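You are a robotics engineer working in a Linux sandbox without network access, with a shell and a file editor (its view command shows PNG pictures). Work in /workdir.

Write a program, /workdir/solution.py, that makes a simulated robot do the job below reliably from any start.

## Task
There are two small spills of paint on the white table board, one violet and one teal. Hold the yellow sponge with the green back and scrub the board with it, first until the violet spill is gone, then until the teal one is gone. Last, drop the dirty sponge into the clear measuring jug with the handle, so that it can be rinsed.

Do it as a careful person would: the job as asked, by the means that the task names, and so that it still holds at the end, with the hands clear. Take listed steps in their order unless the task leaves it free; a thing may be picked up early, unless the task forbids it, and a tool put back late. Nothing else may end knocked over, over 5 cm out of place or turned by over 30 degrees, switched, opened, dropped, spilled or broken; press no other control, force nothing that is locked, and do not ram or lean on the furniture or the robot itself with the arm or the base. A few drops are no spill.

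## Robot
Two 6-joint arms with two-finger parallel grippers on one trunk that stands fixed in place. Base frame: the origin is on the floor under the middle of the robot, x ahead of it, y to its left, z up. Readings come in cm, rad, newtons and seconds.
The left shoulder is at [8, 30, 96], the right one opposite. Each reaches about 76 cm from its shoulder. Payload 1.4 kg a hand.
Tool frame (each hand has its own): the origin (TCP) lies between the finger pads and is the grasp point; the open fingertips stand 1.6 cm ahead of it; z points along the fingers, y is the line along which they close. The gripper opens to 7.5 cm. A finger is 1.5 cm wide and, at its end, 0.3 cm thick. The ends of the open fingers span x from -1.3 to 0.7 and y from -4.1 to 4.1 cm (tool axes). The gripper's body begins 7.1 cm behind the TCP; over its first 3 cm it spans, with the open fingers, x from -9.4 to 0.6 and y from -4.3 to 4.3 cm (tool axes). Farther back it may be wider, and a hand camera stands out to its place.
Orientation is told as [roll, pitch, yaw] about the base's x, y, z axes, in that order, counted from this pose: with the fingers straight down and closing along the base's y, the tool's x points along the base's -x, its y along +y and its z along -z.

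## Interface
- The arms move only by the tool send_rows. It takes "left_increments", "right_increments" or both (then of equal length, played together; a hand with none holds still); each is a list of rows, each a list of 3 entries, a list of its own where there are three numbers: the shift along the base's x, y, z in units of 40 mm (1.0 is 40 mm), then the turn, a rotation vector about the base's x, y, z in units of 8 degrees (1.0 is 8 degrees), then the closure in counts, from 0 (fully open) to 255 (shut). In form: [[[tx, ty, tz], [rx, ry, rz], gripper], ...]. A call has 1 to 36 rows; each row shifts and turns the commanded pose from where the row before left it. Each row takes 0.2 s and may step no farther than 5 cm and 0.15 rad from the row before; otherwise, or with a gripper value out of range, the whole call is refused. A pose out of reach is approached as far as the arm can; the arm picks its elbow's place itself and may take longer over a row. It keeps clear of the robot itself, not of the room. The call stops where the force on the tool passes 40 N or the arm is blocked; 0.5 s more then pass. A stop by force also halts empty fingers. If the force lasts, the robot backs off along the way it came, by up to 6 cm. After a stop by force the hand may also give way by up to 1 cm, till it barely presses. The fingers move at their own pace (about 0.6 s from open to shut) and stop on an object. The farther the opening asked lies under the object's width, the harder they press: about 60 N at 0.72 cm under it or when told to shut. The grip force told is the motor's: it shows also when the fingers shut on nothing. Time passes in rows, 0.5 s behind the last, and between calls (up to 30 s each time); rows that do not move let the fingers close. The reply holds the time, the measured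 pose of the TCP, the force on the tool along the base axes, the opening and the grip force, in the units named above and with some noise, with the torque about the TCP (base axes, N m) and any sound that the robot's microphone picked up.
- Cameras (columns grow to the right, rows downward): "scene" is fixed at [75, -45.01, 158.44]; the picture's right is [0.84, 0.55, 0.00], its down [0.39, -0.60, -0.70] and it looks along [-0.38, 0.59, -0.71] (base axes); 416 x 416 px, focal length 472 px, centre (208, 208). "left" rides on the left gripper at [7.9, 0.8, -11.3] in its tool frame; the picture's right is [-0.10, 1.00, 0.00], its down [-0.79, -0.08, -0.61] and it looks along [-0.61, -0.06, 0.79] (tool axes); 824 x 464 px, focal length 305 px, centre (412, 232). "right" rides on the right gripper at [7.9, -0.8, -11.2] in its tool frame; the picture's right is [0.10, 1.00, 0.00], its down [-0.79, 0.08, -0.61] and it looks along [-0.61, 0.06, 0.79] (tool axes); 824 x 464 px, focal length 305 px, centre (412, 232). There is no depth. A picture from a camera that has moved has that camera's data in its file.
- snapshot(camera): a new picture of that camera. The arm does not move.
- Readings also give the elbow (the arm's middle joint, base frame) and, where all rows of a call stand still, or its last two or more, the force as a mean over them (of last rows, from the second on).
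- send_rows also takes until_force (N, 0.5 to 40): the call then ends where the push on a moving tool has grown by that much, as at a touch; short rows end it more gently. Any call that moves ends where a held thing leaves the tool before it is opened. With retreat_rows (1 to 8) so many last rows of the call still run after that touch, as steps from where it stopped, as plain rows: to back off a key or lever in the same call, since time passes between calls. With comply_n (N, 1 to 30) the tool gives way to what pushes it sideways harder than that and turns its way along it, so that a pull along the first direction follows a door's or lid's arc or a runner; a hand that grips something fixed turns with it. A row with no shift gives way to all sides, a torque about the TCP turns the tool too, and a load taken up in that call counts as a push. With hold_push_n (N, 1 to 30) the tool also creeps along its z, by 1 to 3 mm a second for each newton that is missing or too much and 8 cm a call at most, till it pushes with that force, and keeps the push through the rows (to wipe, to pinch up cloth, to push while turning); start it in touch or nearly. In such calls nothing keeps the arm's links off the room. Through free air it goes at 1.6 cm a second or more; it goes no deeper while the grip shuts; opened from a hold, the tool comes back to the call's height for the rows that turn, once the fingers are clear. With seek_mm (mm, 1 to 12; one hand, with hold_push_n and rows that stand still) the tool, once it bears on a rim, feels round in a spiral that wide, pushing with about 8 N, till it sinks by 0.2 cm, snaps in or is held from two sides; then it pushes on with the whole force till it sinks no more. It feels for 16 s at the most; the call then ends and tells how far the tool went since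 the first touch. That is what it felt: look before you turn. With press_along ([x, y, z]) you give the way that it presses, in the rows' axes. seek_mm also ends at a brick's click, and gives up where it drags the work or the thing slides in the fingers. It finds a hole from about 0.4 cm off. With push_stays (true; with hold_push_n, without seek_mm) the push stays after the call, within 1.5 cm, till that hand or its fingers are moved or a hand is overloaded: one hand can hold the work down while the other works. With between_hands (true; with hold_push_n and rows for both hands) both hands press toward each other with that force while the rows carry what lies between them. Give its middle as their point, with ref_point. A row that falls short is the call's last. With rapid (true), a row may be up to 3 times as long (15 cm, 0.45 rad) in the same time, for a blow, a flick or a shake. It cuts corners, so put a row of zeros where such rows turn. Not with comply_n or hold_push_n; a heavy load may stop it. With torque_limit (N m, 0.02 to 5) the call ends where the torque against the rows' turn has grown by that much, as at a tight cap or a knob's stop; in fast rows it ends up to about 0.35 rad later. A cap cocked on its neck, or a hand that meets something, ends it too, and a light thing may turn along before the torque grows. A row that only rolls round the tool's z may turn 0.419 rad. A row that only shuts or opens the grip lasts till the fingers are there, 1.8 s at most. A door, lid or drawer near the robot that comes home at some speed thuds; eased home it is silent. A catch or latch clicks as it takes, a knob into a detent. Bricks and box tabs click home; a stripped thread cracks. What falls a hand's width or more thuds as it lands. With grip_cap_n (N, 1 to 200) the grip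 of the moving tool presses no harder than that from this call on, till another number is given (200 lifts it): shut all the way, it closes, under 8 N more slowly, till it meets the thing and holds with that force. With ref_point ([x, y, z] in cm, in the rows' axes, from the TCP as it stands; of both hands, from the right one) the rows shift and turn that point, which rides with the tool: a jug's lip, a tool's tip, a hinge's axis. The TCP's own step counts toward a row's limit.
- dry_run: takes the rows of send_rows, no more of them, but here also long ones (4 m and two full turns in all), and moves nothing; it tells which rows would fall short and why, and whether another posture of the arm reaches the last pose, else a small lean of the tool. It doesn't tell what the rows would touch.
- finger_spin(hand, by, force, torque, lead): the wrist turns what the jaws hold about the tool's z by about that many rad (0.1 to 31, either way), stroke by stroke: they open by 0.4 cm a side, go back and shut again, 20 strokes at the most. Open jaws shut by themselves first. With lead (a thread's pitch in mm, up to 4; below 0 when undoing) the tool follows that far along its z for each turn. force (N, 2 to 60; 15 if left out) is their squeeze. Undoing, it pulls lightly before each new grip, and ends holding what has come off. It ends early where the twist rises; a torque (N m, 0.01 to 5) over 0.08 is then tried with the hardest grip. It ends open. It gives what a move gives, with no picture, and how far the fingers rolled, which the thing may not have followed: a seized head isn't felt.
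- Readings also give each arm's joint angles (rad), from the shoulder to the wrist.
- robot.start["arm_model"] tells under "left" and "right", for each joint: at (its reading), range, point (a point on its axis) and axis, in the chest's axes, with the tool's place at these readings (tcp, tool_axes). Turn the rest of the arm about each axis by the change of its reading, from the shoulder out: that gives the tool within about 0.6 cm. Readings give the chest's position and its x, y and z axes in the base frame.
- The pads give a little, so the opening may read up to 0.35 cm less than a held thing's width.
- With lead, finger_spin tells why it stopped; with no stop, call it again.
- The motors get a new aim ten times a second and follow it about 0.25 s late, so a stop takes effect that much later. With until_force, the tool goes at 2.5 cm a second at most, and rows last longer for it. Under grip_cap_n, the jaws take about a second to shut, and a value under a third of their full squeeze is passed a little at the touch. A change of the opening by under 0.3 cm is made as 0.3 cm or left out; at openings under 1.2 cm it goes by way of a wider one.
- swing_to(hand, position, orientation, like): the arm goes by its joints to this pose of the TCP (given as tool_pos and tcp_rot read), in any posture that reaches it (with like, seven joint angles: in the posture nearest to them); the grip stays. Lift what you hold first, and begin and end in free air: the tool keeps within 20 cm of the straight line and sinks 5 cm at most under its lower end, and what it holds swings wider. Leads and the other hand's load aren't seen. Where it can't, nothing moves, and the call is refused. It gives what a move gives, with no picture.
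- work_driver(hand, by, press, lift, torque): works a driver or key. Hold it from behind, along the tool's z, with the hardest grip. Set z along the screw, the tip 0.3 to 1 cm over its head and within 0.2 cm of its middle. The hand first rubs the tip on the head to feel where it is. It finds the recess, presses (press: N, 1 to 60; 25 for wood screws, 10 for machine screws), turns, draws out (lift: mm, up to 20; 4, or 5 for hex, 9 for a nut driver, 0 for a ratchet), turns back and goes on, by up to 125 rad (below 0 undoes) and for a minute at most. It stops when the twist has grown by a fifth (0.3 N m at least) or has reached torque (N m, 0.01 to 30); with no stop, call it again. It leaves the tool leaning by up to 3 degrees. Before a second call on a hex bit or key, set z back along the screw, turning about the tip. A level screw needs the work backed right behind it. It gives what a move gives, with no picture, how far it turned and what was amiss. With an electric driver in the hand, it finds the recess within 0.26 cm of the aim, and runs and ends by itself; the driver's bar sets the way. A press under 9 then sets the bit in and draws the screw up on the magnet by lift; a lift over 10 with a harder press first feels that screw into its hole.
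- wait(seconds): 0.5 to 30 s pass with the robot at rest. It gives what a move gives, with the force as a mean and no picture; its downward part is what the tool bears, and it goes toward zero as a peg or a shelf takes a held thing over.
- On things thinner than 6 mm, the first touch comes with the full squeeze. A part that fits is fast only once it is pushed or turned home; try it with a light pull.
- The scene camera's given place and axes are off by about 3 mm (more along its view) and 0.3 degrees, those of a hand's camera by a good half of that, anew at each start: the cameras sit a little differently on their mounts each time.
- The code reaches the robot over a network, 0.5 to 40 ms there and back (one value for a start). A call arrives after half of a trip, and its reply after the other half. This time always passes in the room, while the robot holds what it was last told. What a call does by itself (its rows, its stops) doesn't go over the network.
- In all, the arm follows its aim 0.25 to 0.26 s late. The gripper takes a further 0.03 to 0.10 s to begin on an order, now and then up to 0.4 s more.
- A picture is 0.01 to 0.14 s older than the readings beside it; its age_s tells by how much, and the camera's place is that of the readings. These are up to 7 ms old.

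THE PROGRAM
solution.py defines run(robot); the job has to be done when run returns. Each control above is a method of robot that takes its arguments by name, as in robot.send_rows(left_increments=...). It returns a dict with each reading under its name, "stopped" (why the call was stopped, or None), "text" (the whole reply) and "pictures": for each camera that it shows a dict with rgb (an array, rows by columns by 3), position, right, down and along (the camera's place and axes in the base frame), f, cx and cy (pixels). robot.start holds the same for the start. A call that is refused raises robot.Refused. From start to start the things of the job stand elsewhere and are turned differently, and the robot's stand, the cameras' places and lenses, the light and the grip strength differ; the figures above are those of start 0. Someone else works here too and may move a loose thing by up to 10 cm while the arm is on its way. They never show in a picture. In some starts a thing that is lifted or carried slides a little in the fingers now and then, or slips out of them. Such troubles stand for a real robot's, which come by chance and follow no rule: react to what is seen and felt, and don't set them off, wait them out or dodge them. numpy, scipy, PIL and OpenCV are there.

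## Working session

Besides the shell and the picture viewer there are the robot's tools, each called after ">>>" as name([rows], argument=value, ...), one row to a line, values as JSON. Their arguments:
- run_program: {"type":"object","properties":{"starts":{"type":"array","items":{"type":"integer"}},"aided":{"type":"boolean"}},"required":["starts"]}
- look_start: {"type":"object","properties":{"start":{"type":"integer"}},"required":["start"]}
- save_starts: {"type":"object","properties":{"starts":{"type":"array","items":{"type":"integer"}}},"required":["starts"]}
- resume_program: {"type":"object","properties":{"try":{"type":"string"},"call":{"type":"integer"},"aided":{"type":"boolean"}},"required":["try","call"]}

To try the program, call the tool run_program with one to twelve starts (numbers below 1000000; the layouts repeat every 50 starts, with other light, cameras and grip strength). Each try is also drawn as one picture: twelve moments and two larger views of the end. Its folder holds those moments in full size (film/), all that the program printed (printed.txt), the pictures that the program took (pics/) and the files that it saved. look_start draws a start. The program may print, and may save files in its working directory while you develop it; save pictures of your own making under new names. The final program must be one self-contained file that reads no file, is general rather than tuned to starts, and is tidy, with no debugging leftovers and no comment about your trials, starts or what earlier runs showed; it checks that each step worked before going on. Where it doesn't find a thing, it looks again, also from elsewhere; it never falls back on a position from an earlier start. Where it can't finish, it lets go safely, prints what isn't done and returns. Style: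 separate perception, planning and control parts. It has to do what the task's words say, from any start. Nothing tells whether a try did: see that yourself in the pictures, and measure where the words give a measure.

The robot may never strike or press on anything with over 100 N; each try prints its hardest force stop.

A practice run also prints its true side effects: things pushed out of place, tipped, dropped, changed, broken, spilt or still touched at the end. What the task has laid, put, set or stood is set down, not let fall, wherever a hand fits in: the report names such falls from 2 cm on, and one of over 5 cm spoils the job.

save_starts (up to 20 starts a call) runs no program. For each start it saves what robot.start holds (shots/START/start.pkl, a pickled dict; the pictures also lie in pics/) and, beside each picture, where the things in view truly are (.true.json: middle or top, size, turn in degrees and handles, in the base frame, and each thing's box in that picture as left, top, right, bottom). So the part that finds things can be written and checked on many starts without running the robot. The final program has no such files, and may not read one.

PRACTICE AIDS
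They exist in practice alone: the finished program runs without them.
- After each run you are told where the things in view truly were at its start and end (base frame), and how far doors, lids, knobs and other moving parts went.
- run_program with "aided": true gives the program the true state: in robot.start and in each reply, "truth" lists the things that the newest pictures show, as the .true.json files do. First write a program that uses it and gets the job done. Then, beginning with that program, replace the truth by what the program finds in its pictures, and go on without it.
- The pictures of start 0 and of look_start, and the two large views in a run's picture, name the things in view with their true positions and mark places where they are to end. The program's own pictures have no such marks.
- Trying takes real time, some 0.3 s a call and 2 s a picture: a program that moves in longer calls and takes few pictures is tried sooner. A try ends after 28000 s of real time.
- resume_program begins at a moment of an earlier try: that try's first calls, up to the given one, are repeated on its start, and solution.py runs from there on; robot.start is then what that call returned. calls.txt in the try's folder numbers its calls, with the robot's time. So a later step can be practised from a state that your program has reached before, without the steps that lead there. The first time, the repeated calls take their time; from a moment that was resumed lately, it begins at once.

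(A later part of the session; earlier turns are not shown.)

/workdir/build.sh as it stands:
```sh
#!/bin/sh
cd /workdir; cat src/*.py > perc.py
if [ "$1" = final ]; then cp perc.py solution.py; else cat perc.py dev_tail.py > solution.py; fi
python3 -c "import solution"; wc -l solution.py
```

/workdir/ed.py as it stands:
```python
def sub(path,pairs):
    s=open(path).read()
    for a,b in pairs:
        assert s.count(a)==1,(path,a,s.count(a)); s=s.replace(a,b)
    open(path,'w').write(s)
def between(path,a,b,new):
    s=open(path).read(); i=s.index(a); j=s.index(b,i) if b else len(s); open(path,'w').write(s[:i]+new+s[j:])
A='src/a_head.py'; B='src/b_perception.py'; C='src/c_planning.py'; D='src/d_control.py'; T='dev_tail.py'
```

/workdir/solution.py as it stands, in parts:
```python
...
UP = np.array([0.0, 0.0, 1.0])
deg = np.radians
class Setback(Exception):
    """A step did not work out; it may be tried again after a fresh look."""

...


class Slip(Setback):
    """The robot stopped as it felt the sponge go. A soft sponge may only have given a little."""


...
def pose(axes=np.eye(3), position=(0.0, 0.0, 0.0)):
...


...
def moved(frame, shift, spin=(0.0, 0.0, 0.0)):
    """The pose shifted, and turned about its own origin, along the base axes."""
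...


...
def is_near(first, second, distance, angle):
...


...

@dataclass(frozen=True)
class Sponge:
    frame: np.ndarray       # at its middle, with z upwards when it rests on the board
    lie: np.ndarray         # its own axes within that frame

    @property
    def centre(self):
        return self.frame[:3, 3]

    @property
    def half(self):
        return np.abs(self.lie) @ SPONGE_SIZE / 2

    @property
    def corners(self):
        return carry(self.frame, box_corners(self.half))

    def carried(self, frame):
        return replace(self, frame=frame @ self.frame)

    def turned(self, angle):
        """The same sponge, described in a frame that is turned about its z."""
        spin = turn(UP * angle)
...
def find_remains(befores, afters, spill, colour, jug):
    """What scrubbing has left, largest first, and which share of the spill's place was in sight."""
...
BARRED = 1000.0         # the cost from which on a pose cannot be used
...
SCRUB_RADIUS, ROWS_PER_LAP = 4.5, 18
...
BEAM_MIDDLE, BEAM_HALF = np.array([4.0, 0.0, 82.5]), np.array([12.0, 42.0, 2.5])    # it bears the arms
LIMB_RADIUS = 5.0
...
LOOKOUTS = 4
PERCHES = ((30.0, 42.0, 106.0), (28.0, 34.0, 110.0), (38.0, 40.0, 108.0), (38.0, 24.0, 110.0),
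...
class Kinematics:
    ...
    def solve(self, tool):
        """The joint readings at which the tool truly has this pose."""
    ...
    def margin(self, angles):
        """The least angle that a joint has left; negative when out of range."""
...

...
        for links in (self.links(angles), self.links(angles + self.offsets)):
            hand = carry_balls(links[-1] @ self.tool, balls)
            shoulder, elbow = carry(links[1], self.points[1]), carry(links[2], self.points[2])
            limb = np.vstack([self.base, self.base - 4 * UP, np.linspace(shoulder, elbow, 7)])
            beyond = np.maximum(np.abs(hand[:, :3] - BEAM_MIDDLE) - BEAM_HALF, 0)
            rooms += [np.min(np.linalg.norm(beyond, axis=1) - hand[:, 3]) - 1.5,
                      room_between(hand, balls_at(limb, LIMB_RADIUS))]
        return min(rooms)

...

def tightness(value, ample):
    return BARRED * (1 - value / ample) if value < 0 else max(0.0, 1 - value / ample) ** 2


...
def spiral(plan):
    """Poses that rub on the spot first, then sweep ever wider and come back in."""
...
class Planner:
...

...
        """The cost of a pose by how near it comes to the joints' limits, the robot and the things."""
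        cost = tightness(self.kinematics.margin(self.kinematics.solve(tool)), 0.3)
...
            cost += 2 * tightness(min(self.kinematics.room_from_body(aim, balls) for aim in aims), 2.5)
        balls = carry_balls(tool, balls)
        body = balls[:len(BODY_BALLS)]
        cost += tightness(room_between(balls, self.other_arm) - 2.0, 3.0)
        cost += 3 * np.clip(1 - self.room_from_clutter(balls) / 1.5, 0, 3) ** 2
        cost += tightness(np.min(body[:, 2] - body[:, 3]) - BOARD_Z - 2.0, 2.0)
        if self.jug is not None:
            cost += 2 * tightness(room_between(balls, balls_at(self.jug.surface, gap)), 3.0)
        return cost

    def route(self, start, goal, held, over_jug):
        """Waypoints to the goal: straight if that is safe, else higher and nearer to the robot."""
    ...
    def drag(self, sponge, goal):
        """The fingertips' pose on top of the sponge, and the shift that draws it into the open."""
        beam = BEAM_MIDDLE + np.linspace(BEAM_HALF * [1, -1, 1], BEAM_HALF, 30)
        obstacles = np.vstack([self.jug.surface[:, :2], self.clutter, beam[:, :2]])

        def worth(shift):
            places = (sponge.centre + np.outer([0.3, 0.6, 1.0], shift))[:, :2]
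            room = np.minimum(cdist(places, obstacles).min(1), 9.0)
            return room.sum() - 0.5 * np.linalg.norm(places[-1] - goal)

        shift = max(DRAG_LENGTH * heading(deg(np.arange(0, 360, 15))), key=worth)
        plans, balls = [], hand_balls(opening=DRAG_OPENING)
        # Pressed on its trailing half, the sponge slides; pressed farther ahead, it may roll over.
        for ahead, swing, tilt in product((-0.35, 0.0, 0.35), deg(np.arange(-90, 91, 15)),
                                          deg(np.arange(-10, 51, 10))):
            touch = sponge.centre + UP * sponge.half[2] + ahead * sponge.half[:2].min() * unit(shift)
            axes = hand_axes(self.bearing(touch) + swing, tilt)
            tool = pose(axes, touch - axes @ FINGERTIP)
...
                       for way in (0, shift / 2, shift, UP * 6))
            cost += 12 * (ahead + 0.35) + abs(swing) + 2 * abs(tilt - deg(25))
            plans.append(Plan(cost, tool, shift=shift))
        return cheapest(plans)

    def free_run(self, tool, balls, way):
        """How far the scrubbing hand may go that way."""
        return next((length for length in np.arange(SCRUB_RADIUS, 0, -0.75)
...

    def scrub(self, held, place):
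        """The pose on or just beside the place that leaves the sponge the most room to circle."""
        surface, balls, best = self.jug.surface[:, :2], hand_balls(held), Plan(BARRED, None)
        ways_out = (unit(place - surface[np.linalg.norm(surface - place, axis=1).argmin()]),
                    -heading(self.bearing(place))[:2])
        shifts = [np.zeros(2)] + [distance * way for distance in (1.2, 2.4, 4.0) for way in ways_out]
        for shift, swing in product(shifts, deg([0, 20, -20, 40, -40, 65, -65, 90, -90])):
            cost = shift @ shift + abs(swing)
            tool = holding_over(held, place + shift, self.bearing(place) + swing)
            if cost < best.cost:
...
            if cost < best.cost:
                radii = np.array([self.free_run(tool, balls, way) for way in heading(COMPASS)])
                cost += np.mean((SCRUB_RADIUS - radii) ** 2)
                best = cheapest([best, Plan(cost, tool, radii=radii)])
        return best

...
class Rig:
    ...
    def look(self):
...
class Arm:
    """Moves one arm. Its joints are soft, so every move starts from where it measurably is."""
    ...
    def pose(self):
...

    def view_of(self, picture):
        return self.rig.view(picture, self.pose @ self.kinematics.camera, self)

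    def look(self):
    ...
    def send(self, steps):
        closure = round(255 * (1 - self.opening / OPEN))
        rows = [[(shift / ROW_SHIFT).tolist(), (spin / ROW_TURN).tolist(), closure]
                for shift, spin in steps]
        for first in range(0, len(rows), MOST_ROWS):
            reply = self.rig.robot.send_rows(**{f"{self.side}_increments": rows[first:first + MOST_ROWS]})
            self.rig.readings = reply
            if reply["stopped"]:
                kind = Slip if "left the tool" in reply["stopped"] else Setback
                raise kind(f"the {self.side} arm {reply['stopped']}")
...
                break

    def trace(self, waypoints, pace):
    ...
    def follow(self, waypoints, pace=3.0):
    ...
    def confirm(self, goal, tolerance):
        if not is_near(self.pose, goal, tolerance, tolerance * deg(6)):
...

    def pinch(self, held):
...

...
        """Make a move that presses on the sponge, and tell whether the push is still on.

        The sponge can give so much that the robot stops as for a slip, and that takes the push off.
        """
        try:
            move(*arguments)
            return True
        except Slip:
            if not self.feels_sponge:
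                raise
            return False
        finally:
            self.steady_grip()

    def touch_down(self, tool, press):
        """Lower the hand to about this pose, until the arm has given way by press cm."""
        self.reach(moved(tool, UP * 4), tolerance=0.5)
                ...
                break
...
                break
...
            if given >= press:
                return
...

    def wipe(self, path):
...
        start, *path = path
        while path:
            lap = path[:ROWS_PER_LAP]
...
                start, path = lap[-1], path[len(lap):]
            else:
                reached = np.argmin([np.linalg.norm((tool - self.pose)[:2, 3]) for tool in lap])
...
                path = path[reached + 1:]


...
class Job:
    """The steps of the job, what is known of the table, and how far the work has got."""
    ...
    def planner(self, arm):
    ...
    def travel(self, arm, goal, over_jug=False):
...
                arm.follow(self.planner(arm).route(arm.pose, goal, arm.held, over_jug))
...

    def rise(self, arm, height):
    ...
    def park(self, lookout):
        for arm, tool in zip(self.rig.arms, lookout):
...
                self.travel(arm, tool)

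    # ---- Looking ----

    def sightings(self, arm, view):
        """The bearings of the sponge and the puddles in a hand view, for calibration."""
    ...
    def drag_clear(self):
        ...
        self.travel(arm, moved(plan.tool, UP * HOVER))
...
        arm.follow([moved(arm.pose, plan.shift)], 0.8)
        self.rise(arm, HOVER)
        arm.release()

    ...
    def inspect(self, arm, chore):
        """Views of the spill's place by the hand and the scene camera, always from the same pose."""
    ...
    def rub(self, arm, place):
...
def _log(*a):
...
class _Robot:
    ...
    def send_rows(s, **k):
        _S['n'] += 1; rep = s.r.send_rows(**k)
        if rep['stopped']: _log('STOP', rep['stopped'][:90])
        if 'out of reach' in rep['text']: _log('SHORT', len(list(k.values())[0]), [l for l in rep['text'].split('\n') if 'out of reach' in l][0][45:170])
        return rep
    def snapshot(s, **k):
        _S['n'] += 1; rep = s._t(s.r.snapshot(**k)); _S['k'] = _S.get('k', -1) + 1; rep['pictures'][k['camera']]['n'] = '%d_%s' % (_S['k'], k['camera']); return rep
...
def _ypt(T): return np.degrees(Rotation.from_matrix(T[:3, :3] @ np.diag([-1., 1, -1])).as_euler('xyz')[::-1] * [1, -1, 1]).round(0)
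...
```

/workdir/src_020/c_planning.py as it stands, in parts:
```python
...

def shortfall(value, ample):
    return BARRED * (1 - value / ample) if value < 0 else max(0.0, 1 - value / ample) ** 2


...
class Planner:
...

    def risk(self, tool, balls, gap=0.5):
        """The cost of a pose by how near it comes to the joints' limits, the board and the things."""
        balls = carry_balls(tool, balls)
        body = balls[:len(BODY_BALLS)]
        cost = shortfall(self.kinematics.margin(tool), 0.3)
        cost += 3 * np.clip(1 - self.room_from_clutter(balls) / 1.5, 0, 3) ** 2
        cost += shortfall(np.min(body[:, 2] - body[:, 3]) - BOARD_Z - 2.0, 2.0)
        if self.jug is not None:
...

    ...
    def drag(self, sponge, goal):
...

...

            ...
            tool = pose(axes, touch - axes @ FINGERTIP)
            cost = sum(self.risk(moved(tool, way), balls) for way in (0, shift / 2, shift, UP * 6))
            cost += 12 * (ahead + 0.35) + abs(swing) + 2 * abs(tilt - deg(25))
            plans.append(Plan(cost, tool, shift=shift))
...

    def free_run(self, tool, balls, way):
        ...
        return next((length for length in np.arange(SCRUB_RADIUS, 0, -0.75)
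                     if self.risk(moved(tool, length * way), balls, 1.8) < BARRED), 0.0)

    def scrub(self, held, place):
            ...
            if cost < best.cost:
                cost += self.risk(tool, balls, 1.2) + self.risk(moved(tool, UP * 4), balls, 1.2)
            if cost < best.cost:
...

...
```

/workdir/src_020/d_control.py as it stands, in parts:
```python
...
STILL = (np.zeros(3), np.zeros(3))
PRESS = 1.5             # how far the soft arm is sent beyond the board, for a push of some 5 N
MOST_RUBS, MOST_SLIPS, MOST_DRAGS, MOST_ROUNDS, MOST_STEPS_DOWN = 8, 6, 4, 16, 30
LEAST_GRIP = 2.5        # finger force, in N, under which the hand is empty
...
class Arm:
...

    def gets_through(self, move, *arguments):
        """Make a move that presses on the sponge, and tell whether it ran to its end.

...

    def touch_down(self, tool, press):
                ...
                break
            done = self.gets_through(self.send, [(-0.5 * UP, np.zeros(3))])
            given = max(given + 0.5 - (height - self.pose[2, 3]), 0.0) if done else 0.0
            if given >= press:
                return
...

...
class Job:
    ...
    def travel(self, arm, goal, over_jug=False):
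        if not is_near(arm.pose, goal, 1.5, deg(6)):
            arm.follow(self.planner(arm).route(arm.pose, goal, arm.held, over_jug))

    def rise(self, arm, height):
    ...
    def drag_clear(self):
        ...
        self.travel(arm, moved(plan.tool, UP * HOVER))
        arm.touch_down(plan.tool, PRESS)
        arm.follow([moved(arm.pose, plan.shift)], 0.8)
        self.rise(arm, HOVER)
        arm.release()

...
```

```bash
cd /workdir && python3 - <<'E'
from ed import *
sub(C,[('''    def risk(self, tool, balls, gap=0.5):
        """The cost of a pose by how near it comes to the joints' limits, the robot and the things."""
        angles = self.kinematics.solve(tool)
        cost = shortfall(self.kinematics.margin(angles), 0.3)
        if tool[0, 3] < 45:
            cost += 2 * shortfall(self.kinematics.room_from_body(angles, balls), 2.5)
''','''    def risk(self, tool, balls, gap=0.5, pressing=False):
        """The cost of a pose by how near it comes to the joints' limits, the robot and the things."""
        cost = shortfall(self.kinematics.margin(self.kinematics.solve(tool)), 0.3)
        if tool[0, 3] < NEAR_BODY:
            aims = [tool] + [moved(tool, -UP * (PRESS + 1))] * pressing
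            cost += 2 * shortfall(min(self.kinematics.room_from_body(aim, balls) for aim in aims), 2.5)
'''),
('''    def room_from_body(self, angles, balls):
        """The hand's room from the beam and the upper arm, both truly and as the robot reckons it."""
        rooms = []
''','''    def room_from_body(self, tool, balls):
        """The hand's room from the beam and the upper arm, both truly and as the robot reckons it."""
        angles, rooms = self.solve(tool), []
'''),
("""            rooms += [np.min(np.linalg.norm(beyond, axis=1) - hand[:, 3]) - 1.5,
""","""            rooms += [np.min(np.linalg.norm(beyond, axis=1) - hand[:, 3]) - 1.5,
"""),
("LIMB_RADIUS = 5.0\n","LIMB_RADIUS = 5.0\nNEAR_BODY = 45.0        # the x up to which a hand can meet the robot's own body\nPRESS = 1.5             # how far the soft arm is sent beyond what it presses on, at the most\n"),
("if self.risk(moved(tool, length * way), balls, 1.8) < BARRED), 0.0)","if self.risk(moved(tool, length * way), balls, 1.8, True) < BARRED), 0.0)"),
("cost += self.risk(tool, balls, 1.2) + self.risk(moved(tool, UP * 4), balls, 1.2)","cost += self.risk(tool, balls, 1.2, True) + self.risk(moved(tool, UP * 4), balls, 1.2)"),
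("""            cost = sum(self.risk(moved(tool, way), balls) for way in (0, shift / 2, shift, UP * 6))
""","""            cost = sum(self.risk(moved(tool, way), balls, pressing=True)
                       for way in (0, shift / 2, shift, UP * 6))
"""),
])
sub(D,[("PRESS = 1.5             # how far the soft arm is sent beyond the board, for a push of some 5 N\n",""),
("""    def view_of(self, picture):
""","""    @property
    def fell_short(self):
        return "out of reach" in self.rig.readings["text"]

    def press_at(self, tool):
        \"\"\"How far the arm has to give way for a push of some 8 N. It is stiffer when it is folded.\"\"\"
        return np.clip(np.linalg.norm((tool[:3, 3] - self.kinematics.base)[:2]) / 30, 0.7, PRESS)

    def view_of(self, picture):
"""),
("""                raise kind(f"the {self.side} arm {reply['stopped']}")
""","""                raise kind(f"the {self.side} arm {reply['stopped']}")
            if self.fell_short:
                break
"""),
("def gets_through(self, move, *arguments):\n        \"\"\"Make a move that presses on the sponge, and tell whether it ran to its end.","def keeps_push(self, move, *arguments):\n        \"\"\"Make a move that presses on the sponge, and tell whether the push is still on."),
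("""            done = self.gets_through(self.send, [(-0.5 * UP, np.zeros(3))])
            given = max(given + 0.5 - (height - self.pose[2, 3]), 0.0) if done else 0.0
""","""            step = np.clip(press - given + 0.15, 0.25, 0.5)
            kept = self.keeps_push(self.send, [(-step * UP, np.zeros(3))])
            if self.fell_short:
                break
            given = max(given + step - (height - self.pose[2, 3]), 0.0) if kept else 0.0
"""),
("""        arm.touch_down(plan.tool, PRESS)
        arm.follow([moved(arm.pose, plan.shift)], 0.8)
""","""        arm.touch_down(plan.tool, arm.press_at(plan.tool))
        arm.follow([moved(arm.pose, plan.shift)], 0.8)
"""),
("""        arm.touch_down(plan.tool, PRESS)
        arm.wipe(spiral(plan))
""","""        arm.touch_down(plan.tool, arm.press_at(plan.tool))
        arm.wipe(spiral(plan))
"""),
("""        if not is_near(arm.pose, goal, 1.5, deg(6)):
            arm.follow(self.planner(arm).route(arm.pose, goal, arm.held, over_jug))
""","""        for distance, angle in ((1.5, deg(6)), (4.0, deg(15))):
            if not is_near(arm.pose, goal, distance, angle):
                arm.follow(self.planner(arm).route(arm.pose, goal, arm.held, over_jug))
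        arm.confirm(goal, 4.0)
"""),
("""        if not is_near(self.pose, goal, tolerance, tolerance * deg(6)):
            raise Setback(f"the {self.side} arm does not get to its pose")
""","""        if not is_near(self.pose, goal, tolerance, tolerance * deg(6)):
            raise Shortfall(f"the {self.side} arm does not get to its pose")
"""),
("""        for arm, tool in zip(self.rig.arms, lookout):
            self.travel(arm, tool)
""","""        for arm, tool in zip(self.rig.arms, lookout):
            with suppress(Shortfall):
                self.travel(arm, tool)
"""),
("""            self.travel(arm, tool)
            sightings += self.sightings(arm, arm.look())
""","""            with suppress(Shortfall):
                self.travel(arm, tool)
                sightings += self.sightings(arm, arm.look())
"""),
])
between(D,'    def wipe(self, path):','\n\n@dataclass\nclass Chore','''    def wipe(self, path):
        """Go along the path with the push that was built up; after a stop, from where the hand is."""
        start, *path = path
        while path:
            lap = path[:ROWS_PER_LAP]
            kept = self.keeps_push(self.trace, [start] + lap, 2.5)
            if kept and not self.fell_short:
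                start, path = lap[-1], path[len(lap):]
            else:
                reached = np.argmin([np.linalg.norm((tool - self.pose)[:2, 3]) for tool in lap])
                lost = 0.0 if kept else self.press_at(start)
                start = moved(self.pose, UP * (lap[0][2, 3] + lost - self.pose[2, 3]))
                path = path[reached + 1:]
''')
sub(A,[('''class Slip(Setback):''','''class Shortfall(Setback):
    """An arm did not get to where it was sent."""


class Slip(Setback):''')])
s=open(C).read().replace('shortfall(','tightness('); open(C,'w').write(s)
sub(T,[("""        if rep['stopped']: _log('STOP', rep['stopped'][:90])
""","""        if rep['stopped']: _log('STOP', rep['stopped'][:90])
        if 'out of reach' in rep['text']: _log('SHORT', len(list(k.values())[0]), [l for l in rep['text'].split('\\n') if 'out of reach' in l][0][45:170])
""")])
E
./build.sh && cat >> solution.py <<'E'

MOST_ROUNDS = 1
_V = {}
def _pa(self, tool):
    r = np.linalg.norm((tool[:3, 3] - self.kinematics.base)[:2]); return _V['p']
Arm.press_at = _pa
def _scrub(j, arm, colour):
    k = (int(abs(j.rig.scene_pose[0, 3]) * 100) + (colour == 'teal')) % 3; _V['p'] = (0.5, 0.85, 1.2)[k]
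    c = j.chores[colour]; c.before = j.inspect(arm, c); _log('VARIANT', colour, _V['p'])
    j.rub(arm, c.spill.centre); find_remains(c.before, j.inspect(arm, c), c.spill, colour, j.jug); c.clean = True; j.dirty.remove(colour)
Job.scrub = _scrub
_t0 = Arm.trace
def _t1(a, w, pace):
    _t0(a, w, pace)
    if pace == 2.5: _log('lap', (a.pose - w[-1])[:3, 3], _ypt(a.pose) - _ypt(w[-1]), a.rig.readings[a.side + '_force'])
Arm.trace = _t1
def _stop(j, arm): raise KeyboardInterrupt
Job.drop = _stop
_run3 = run
def run(robot):
    try: _run3(robot)
    except KeyboardInterrupt: pass
E
```

```text
1684 solution.py
```

>>> run_program(starts=[27,77,127,177,227,277], aided=true)

```text
start 27: the program ran to its end; ended at 180 s after 105 calls; force stops 0; side effects: sponge is still touched; picture: runs/027_start27/film.png
truly, at the start (base frame, cm): sponge middle [24.2, -38.4, 77.6]; measuring jug middle [47.9, -16.3, 83.2], turned -22.0 degrees; spirit level middle [43.5, -56.0, 78.6], turned -90.0 degrees; paint tray middle [67.5, 30.0, 81.1], turned to 0.0 degrees (shut 0.0, open 360.0); turntable middle [67.2, 29.9, 77.9], turned -90.0 degrees; dial middle [68.0, -43.0, 80.8], turned to 0.0 degrees (shut 0.0, open 355.0); cream grip mat middle [69.8, 27.0, 76.2], turned -80.0 degrees; wet bloom painting middle [72.2, 27.7, 83.6], turned -115.0 degrees; timer middle [68.0, -43.0, 77.7], turned -90.0 degrees; flat brush middle [54.0, -63.0, 76.8], turned -90.0 degrees; magenta-tipped stir stick middle [56.5, 63.5, 76.1], turned -4.0 degrees; paper towel middle [77.7, -19.6, 76.0], its own corners [[62.7, -6.7, 76.1], [64.9, -34.6, 76.0], [92.7, -32.4, 76.0], [90.5, -4.6, 76.1]], 100% lying open; violet-tipped stir stick middle [57.0, 66.5, 76.1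], turned 2.0 degrees; black-tipped stir stick middle [56.0, 69.7, 76.1], turned -1.0 degrees
truly, at the end (base frame, cm): sponge middle [35.8, -35.7, 87.3]; measuring jug middle [47.9, -16.3, 83.2], turned -22.0 degrees; spirit level middle [43.5, -56.0, 78.6], turned -90.0 degrees; dial middle [68.0, -43.0, 80.8], turned to 0.0 degrees (shut 0.0, open 355.0); timer middle [68.0, -43.0, 77.7], turned -90.0 degrees; flat brush middle [54.0, -63.0, 76.8], turned -90.0 degrees; paint blower middle [70.5, -59.1, 78.5], turned -62.0 degrees
truly, parts that move: paint tray turns from 0 (shut) to 360 (open) degrees: 0 at the start, 0 to 0 on the way, 0 at the end; dial turns from 0 (shut) to 355 (open) degrees: 0 at the start, 0 to 0 on the way, 0 at the end; medium pump slides from 0 (shut) to 13 (open) mm: -0 at the start, -0 to -0 on the way, -0 at the end

start 77: the program ran to its end; ended at 174 s after 103 calls; force stops 0; side effects: sponge is still touched; picture: runs/027_start77/film.png
truly, at the start (base frame, cm): sponge middle [24.2, -38.4, 77.6]; measuring jug middle [47.9, -16.3, 83.2], turned -22.0 degrees; spirit level middle [43.5, -56.0, 78.6], turned -90.0 degrees; paint tray middle [67.5, 30.0, 81.1], turned to 0.0 degrees (shut 0.0, open 360.0); turntable middle [67.2, 29.9, 77.9], turned -90.0 degrees; dial middle [68.0, -43.0, 80.8], turned to 0.0 degrees (shut 0.0, open 355.0); cream grip mat middle [69.8, 27.0, 76.2], turned -80.0 degrees; wet bloom painting middle [72.2, 27.7, 83.6], turned -115.0 degrees; timer middle [68.0, -43.0, 77.7], turned -90.0 degrees; flat brush middle [54.0, -63.0, 76.8], turned -90.0 degrees; magenta-tipped stir stick middle [56.5, 63.5, 76.1], turned -4.0 degrees; paper towel middle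 [77.7, -19.6, 76.0], its own corners [[62.7, -6.7, 76.1], [64.9, -34.6, 76.0], [92.7, -32.4, 76.0], [90.5, -4.6, 76.1]], 100% lying open; violet-tipped stir stick middle [57.0, 66.5, 76.1], turned 2.0 degrees; black-tipped stir stick middle [56.0, 69.7, 76.1], turned -1.0 degrees
truly, at the end (base frame, cm): sponge middle [36.5, -34.1, 86.5]; measuring jug middle [47.9, -16.3, 83.2], turned -22.0 degrees; spirit level middle [43.5, -56.0, 78.6], turned -90.0 degrees; dial middle [68.0, -43.0, 80.8], turned to 0.0 degrees (shut 0.0, open 355.0); timer middle [68.0, -43.0, 77.7], turned -90.0 degrees; flat brush middle [54.0, -63.0, 76.8], turned -90.0 degrees
truly, parts that move: paint tray turns from 0 (shut) to 360 (open) degrees: 0 at the start, 0 to 0 on the way, 0 at the end; dial turns from 0 (shut) to 355 (open) degrees: 0 at the start, 0 to 0 on the way, 0 at the end

start 127: the program ran to its end; ended at 178 s after 105 calls; force stops 0; side effects: sponge is still touched; picture: runs/027_start127/film.png
truly, at the start (base frame, cm): sponge middle [24.2, -38.4, 77.6]; measuring jug middle [47.9, -16.3, 83.2], turned -22.0 degrees; spirit level middle [43.5, -56.0, 78.6], turned -90.0 degrees; paint tray middle [67.5, 30.0, 81.1], turned to 0.0 degrees (shut 0.0, open 360.0); turntable middle [67.2, 29.9, 77.9], turned -90.0 degrees; dial middle [68.0, -43.0, 80.8], turned to 0.0 degrees (shut 0.0, open 355.0); cream grip mat middle [69.8, 27.0, 76.2], turned -80.0 degrees; wet bloom painting middle [72.2, 27.7, 83.6], turned -115.0 degrees; timer middle [68.0, -43.0, 77.7], turned -90.0 degrees; flat brush middle [54.0, -63.0, 76.8], turned -90.0 degrees; magenta-tipped stir stick middle [56.5, 63.5, 76.1], turned -4.0 degrees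; paper towel middle [77.7, -19.6, 76.0], its own corners [[62.7, -6.7, 76.1], [64.9, -34.6, 76.0], [92.7, -32.4, 76.0], [90.5, -4.6, 76.1]], 100% lying open; violet-tipped stir stick middle [57.0, 66.5, 76.1], turned 2.0 degrees; black-tipped stir stick middle [56.0, 69.7, 76.1], turned -1.0 degrees
truly, at the end (base frame, cm): sponge middle [29.0, -33.9, 86.9]; measuring jug middle [47.9, -16.3, 83.2], turned -22.0 degrees; spirit level middle [43.5, -56.0, 78.6], turned -90.0 degrees; flat brush middle [54.0, -63.0, 76.8], turned -90.0 degrees; dial middle [68.0, -43.0, 80.8], turned to 0.0 degrees (shut 0.0, open 355.0); timer middle [68.0, -43.0, 77.7], turned -90.0 degrees
truly, parts that move: paint tray turns from 0 (shut) to 360 (open) degrees: 0 at the start, 0 to 0 on the way, 0 at the end; dial turns from 0 (shut) to 355 (open) degrees: 0 at the start, 0 to 0 on the way, 0 at the end; medium pump slides from 0 (shut) to 13 (open) mm: -0 at the start, -0 to -0 on the way, -0 at the end

start 177: the program ran to its end; ended at 178 s after 106 calls; force stops 0; side effects: sponge is still touched; picture: runs/027_start177/film.png
truly, at the start (base frame, cm): sponge middle [24.2, -38.4, 77.6]; measuring jug middle [47.9, -16.3, 83.2], turned -22.0 degrees; spirit level middle [43.5, -56.0, 78.6], turned -90.0 degrees; paint tray middle [67.5, 30.0, 81.1], turned to 0.0 degrees (shut 0.0, open 360.0); turntable middle [67.2, 29.9, 77.9], turned -90.0 degrees; cream grip mat middle [69.8, 27.0, 76.2], turned -80.0 degrees; wet bloom painting middle [72.2, 27.7, 83.6], turned -115.0 degrees; timer middle [68.0, -43.0, 77.7], turned -90.0 degrees; flat brush middle [54.0, -63.0, 76.8], turned -90.0 degrees; magenta-tipped stir stick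 middle [56.5, 63.5, 76.1], turned -4.0 degrees; paper towel middle [77.7, -19.6, 76.0], its own corners [[62.7, -6.7, 76.1], [64.9, -34.6, 76.0], [92.7, -32.4, 76.0], [90.5, -4.6, 76.1]], 100% lying open; violet-tipped stir stick middle [57.0, 66.5, 76.1], turned 2.0 degrees; black-tipped stir stick middle [56.0, 69.7, 76.1], turned -1.0 degrees
truly, at the end (base frame, cm): sponge middle [29.1, -34.1, 86.6]; measuring jug middle [47.9, -16.3, 83.2], turned -22.0 degrees; spirit level middle [43.5, -56.0, 78.6], turned -90.0 degrees; flat brush middle [54.0, -63.0, 76.8], turned -90.0 degrees; dial middle [68.0, -43.0, 80.8], turned to 0.0 degrees (shut 0.0, open 355.0); timer middle [68.0, -43.0, 77.7], turned -90.0 degrees
truly, parts that move: paint tray turns from 0 (shut) to 360 (open) degrees: 0 at the start, 0 to 0 on the way, 0 at the end; dial turns from 0 (shut) to 355 (open) degrees: 0 at the start, 0 to 0 on the way, 0 at the end

start 227: the program ran to its end; ended at 179 s after 105 calls; force stops 0; side effects: sponge is still touched; picture: runs/027_start227/film.png
truly, at the start (base frame, cm): sponge middle [24.2, -38.4, 77.6]; measuring jug middle [47.9, -16.3, 83.2], turned -22.0 degrees; spirit level middle [43.5, -56.0, 78.6], turned -90.0 degrees; paint tray middle [67.5, 30.0, 81.1], turned to 0.0 degrees (shut 0.0, open 360.0); turntable middle [67.2, 29.9, 77.9], turned -90.0 degrees; dial middle [68.0, -43.0, 80.8], turned to 0.0 degrees (shut 0.0, open 355.0); cream grip mat middle [69.8, 27.0, 76.2], turned -80.0 degrees; wet bloom painting middle [72.2, 27.7, 83.6], turned -115.0 degrees; timer middle [68.0, -43.0, 77.7], turned -90.0 degrees; flat brush middle [54.0, -63.0, 76.8], turned -90.0 degrees; magenta-tipped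 stir stick middle [56.5, 63.5, 76.1], turned -4.0 degrees; paper towel middle [77.7, -19.6, 76.0], its own corners [[62.7, -6.7, 76.1], [64.9, -34.6, 76.0], [92.7, -32.4, 76.0], [90.5, -4.6, 76.1]], 100% lying open; violet-tipped stir stick middle [57.0, 66.5, 76.1], turned 2.0 degrees; black-tipped stir stick middle [56.0, 69.7, 76.1], turned -1.0 degrees
truly, at the end (base frame, cm): sponge middle [35.5, -35.3, 87.0]; measuring jug middle [47.9, -16.3, 83.2], turned -22.0 degrees; spirit level middle [43.5, -56.0, 78.6], turned -90.0 degrees; dial middle [68.0, -43.0, 80.8], turned to 0.0 degrees (shut 0.0, open 355.0); timer middle [68.0, -43.0, 77.7], turned -90.0 degrees; flat brush middle [54.0, -63.0, 76.8], turned -90.0 degrees
truly, parts that move: paint tray turns from 0 (shut) to 360 (open) degrees: 0 at the start, 0 to 0 on the way, 0 at the end; dial turns from 0 (shut) to 355 (open) degrees: 0 at the start, 0 to 0 on the way, 0 at the end; medium pump slides from 0 (shut) to 13 (open) mm: -0 at the start, -0 to -0 on the way, -0 at the end

start 277: the program ran to its end; ended at 176 s after 104 calls; force stops 0; side effects: sponge is still touched; picture: runs/027_start277/film.png
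truly, at the start (base frame, cm): sponge middle [24.2, -38.4, 77.6]; measuring jug middle [47.9, -16.3, 83.2], turned -22.0 degrees; spirit level middle [43.5, -56.0, 78.6], turned -90.0 degrees; paint tray middle [67.5, 30.0, 81.1], turned to 0.0 degrees (shut 0.0, open 360.0); turntable middle [67.2, 29.9, 77.9], turned -90.0 degrees; dial middle [68.0, -43.0, 80.8], turned to 0.0 degrees (shut 0.0, open 355.0); cream grip mat middle [69.8, 27.0, 76.2], turned -80.0 degrees; wet bloom painting middle [72.2, 27.7, 83.6], turned -115.0 degrees; timer middle [68.0, -43.0, 77.7], turned -90.0 degrees; flat brush middle [54.0, -63.0, 76.8], turned -90.0 degrees; magenta-tipped stir stick middle [56.5, 63.5, 76.1], turned -4.0 degrees; paper towel middle [77.7, -19.6, 76.0], its own corners [[62.7, -6.7, 76.1], [64.9, -34.6, 76.0], [92.7, -32.4, 76.0], [90.5, -4.6, 76.1]], 100% lying open; violet-tipped stir stick middle [57.0, 66.5, 76.1], turned 2.0 degrees; black-tipped stir stick middle [56.0, 69.7, 76.1], turned -1.0 degrees
truly, at the end (base frame, cm): sponge middle [35.9, -36.4, 86.6]; measuring jug middle [47.9, -16.3, 83.2], turned -22.0 degrees; spirit level middle [43.5, -56.0, 78.6], turned -90.0 degrees; dial middle [68.0, -43.0, 80.8], turned to 0.0 degrees (shut 0.0, open 355.0); timer middle [68.0, -43.0, 77.7], turned -90.0 degrees; flat brush middle [54.0, -63.0, 76.8], turned -90.0 degrees; paint blower middle [70.5, -59.1, 78.5], turned -62.0 degrees
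truly, parts that move: paint tray turns from 0 (shut) to 360 (open) degrees: 0 at the start, 0 to 0 on the way, 0 at the end; dial turns from 0 (shut) to 355 (open) degrees: 0 at the start, 0 to 0 on the way, 0 at the end
```

```bash
cd /workdir && ls && ls tries 2>/dev/null | tail -20; cat lg.sh; cat build.sh
```

```text
build.sh
cal1.py
cal2.py
cal3.py
chk.py
dev_tail.py
devlib.py
ed.py
exp_base.py
faults.py
jug1.py
jug2.py
jug3.py
lg.sh
montage.py
mp.py
mq.py
ov.py
perc.py
perc_old.py
pics
pv.py
runs
shots
solution.py
spfit.py
src
src_009
src_013
src_020
start0
t1.py
t_beam.py
t_body.py
t_cl.py
t_kin.py
t_lay.py
t_look.py
t_mv.py
t_perc.py
t_plan.py
t_rem.py
t_seg.py
t_sp.py
t_stale.py
t_sv.py
t_tr.py
t_virt.py
tmp
#!/bin/sh
# lg.sh run [grep -v pattern]
sed 's/np.float64//g; s/array//g; s/[(]\+\[/[/g; s/\][)]\+/]/g; s/  \+/ /g; s/, /,/g' runs/$1/log.txt | grep -Ev "${2:-^$}" | cut -c1-${3:-200}
#!/bin/sh
cd /workdir; cat src/*.py > perc.py
if [ "$1" = final ]; then cp perc.py solution.py; else cat perc.py dev_tail.py > solution.py; fi
python3 -c "import solution"; wc -l solution.py
```

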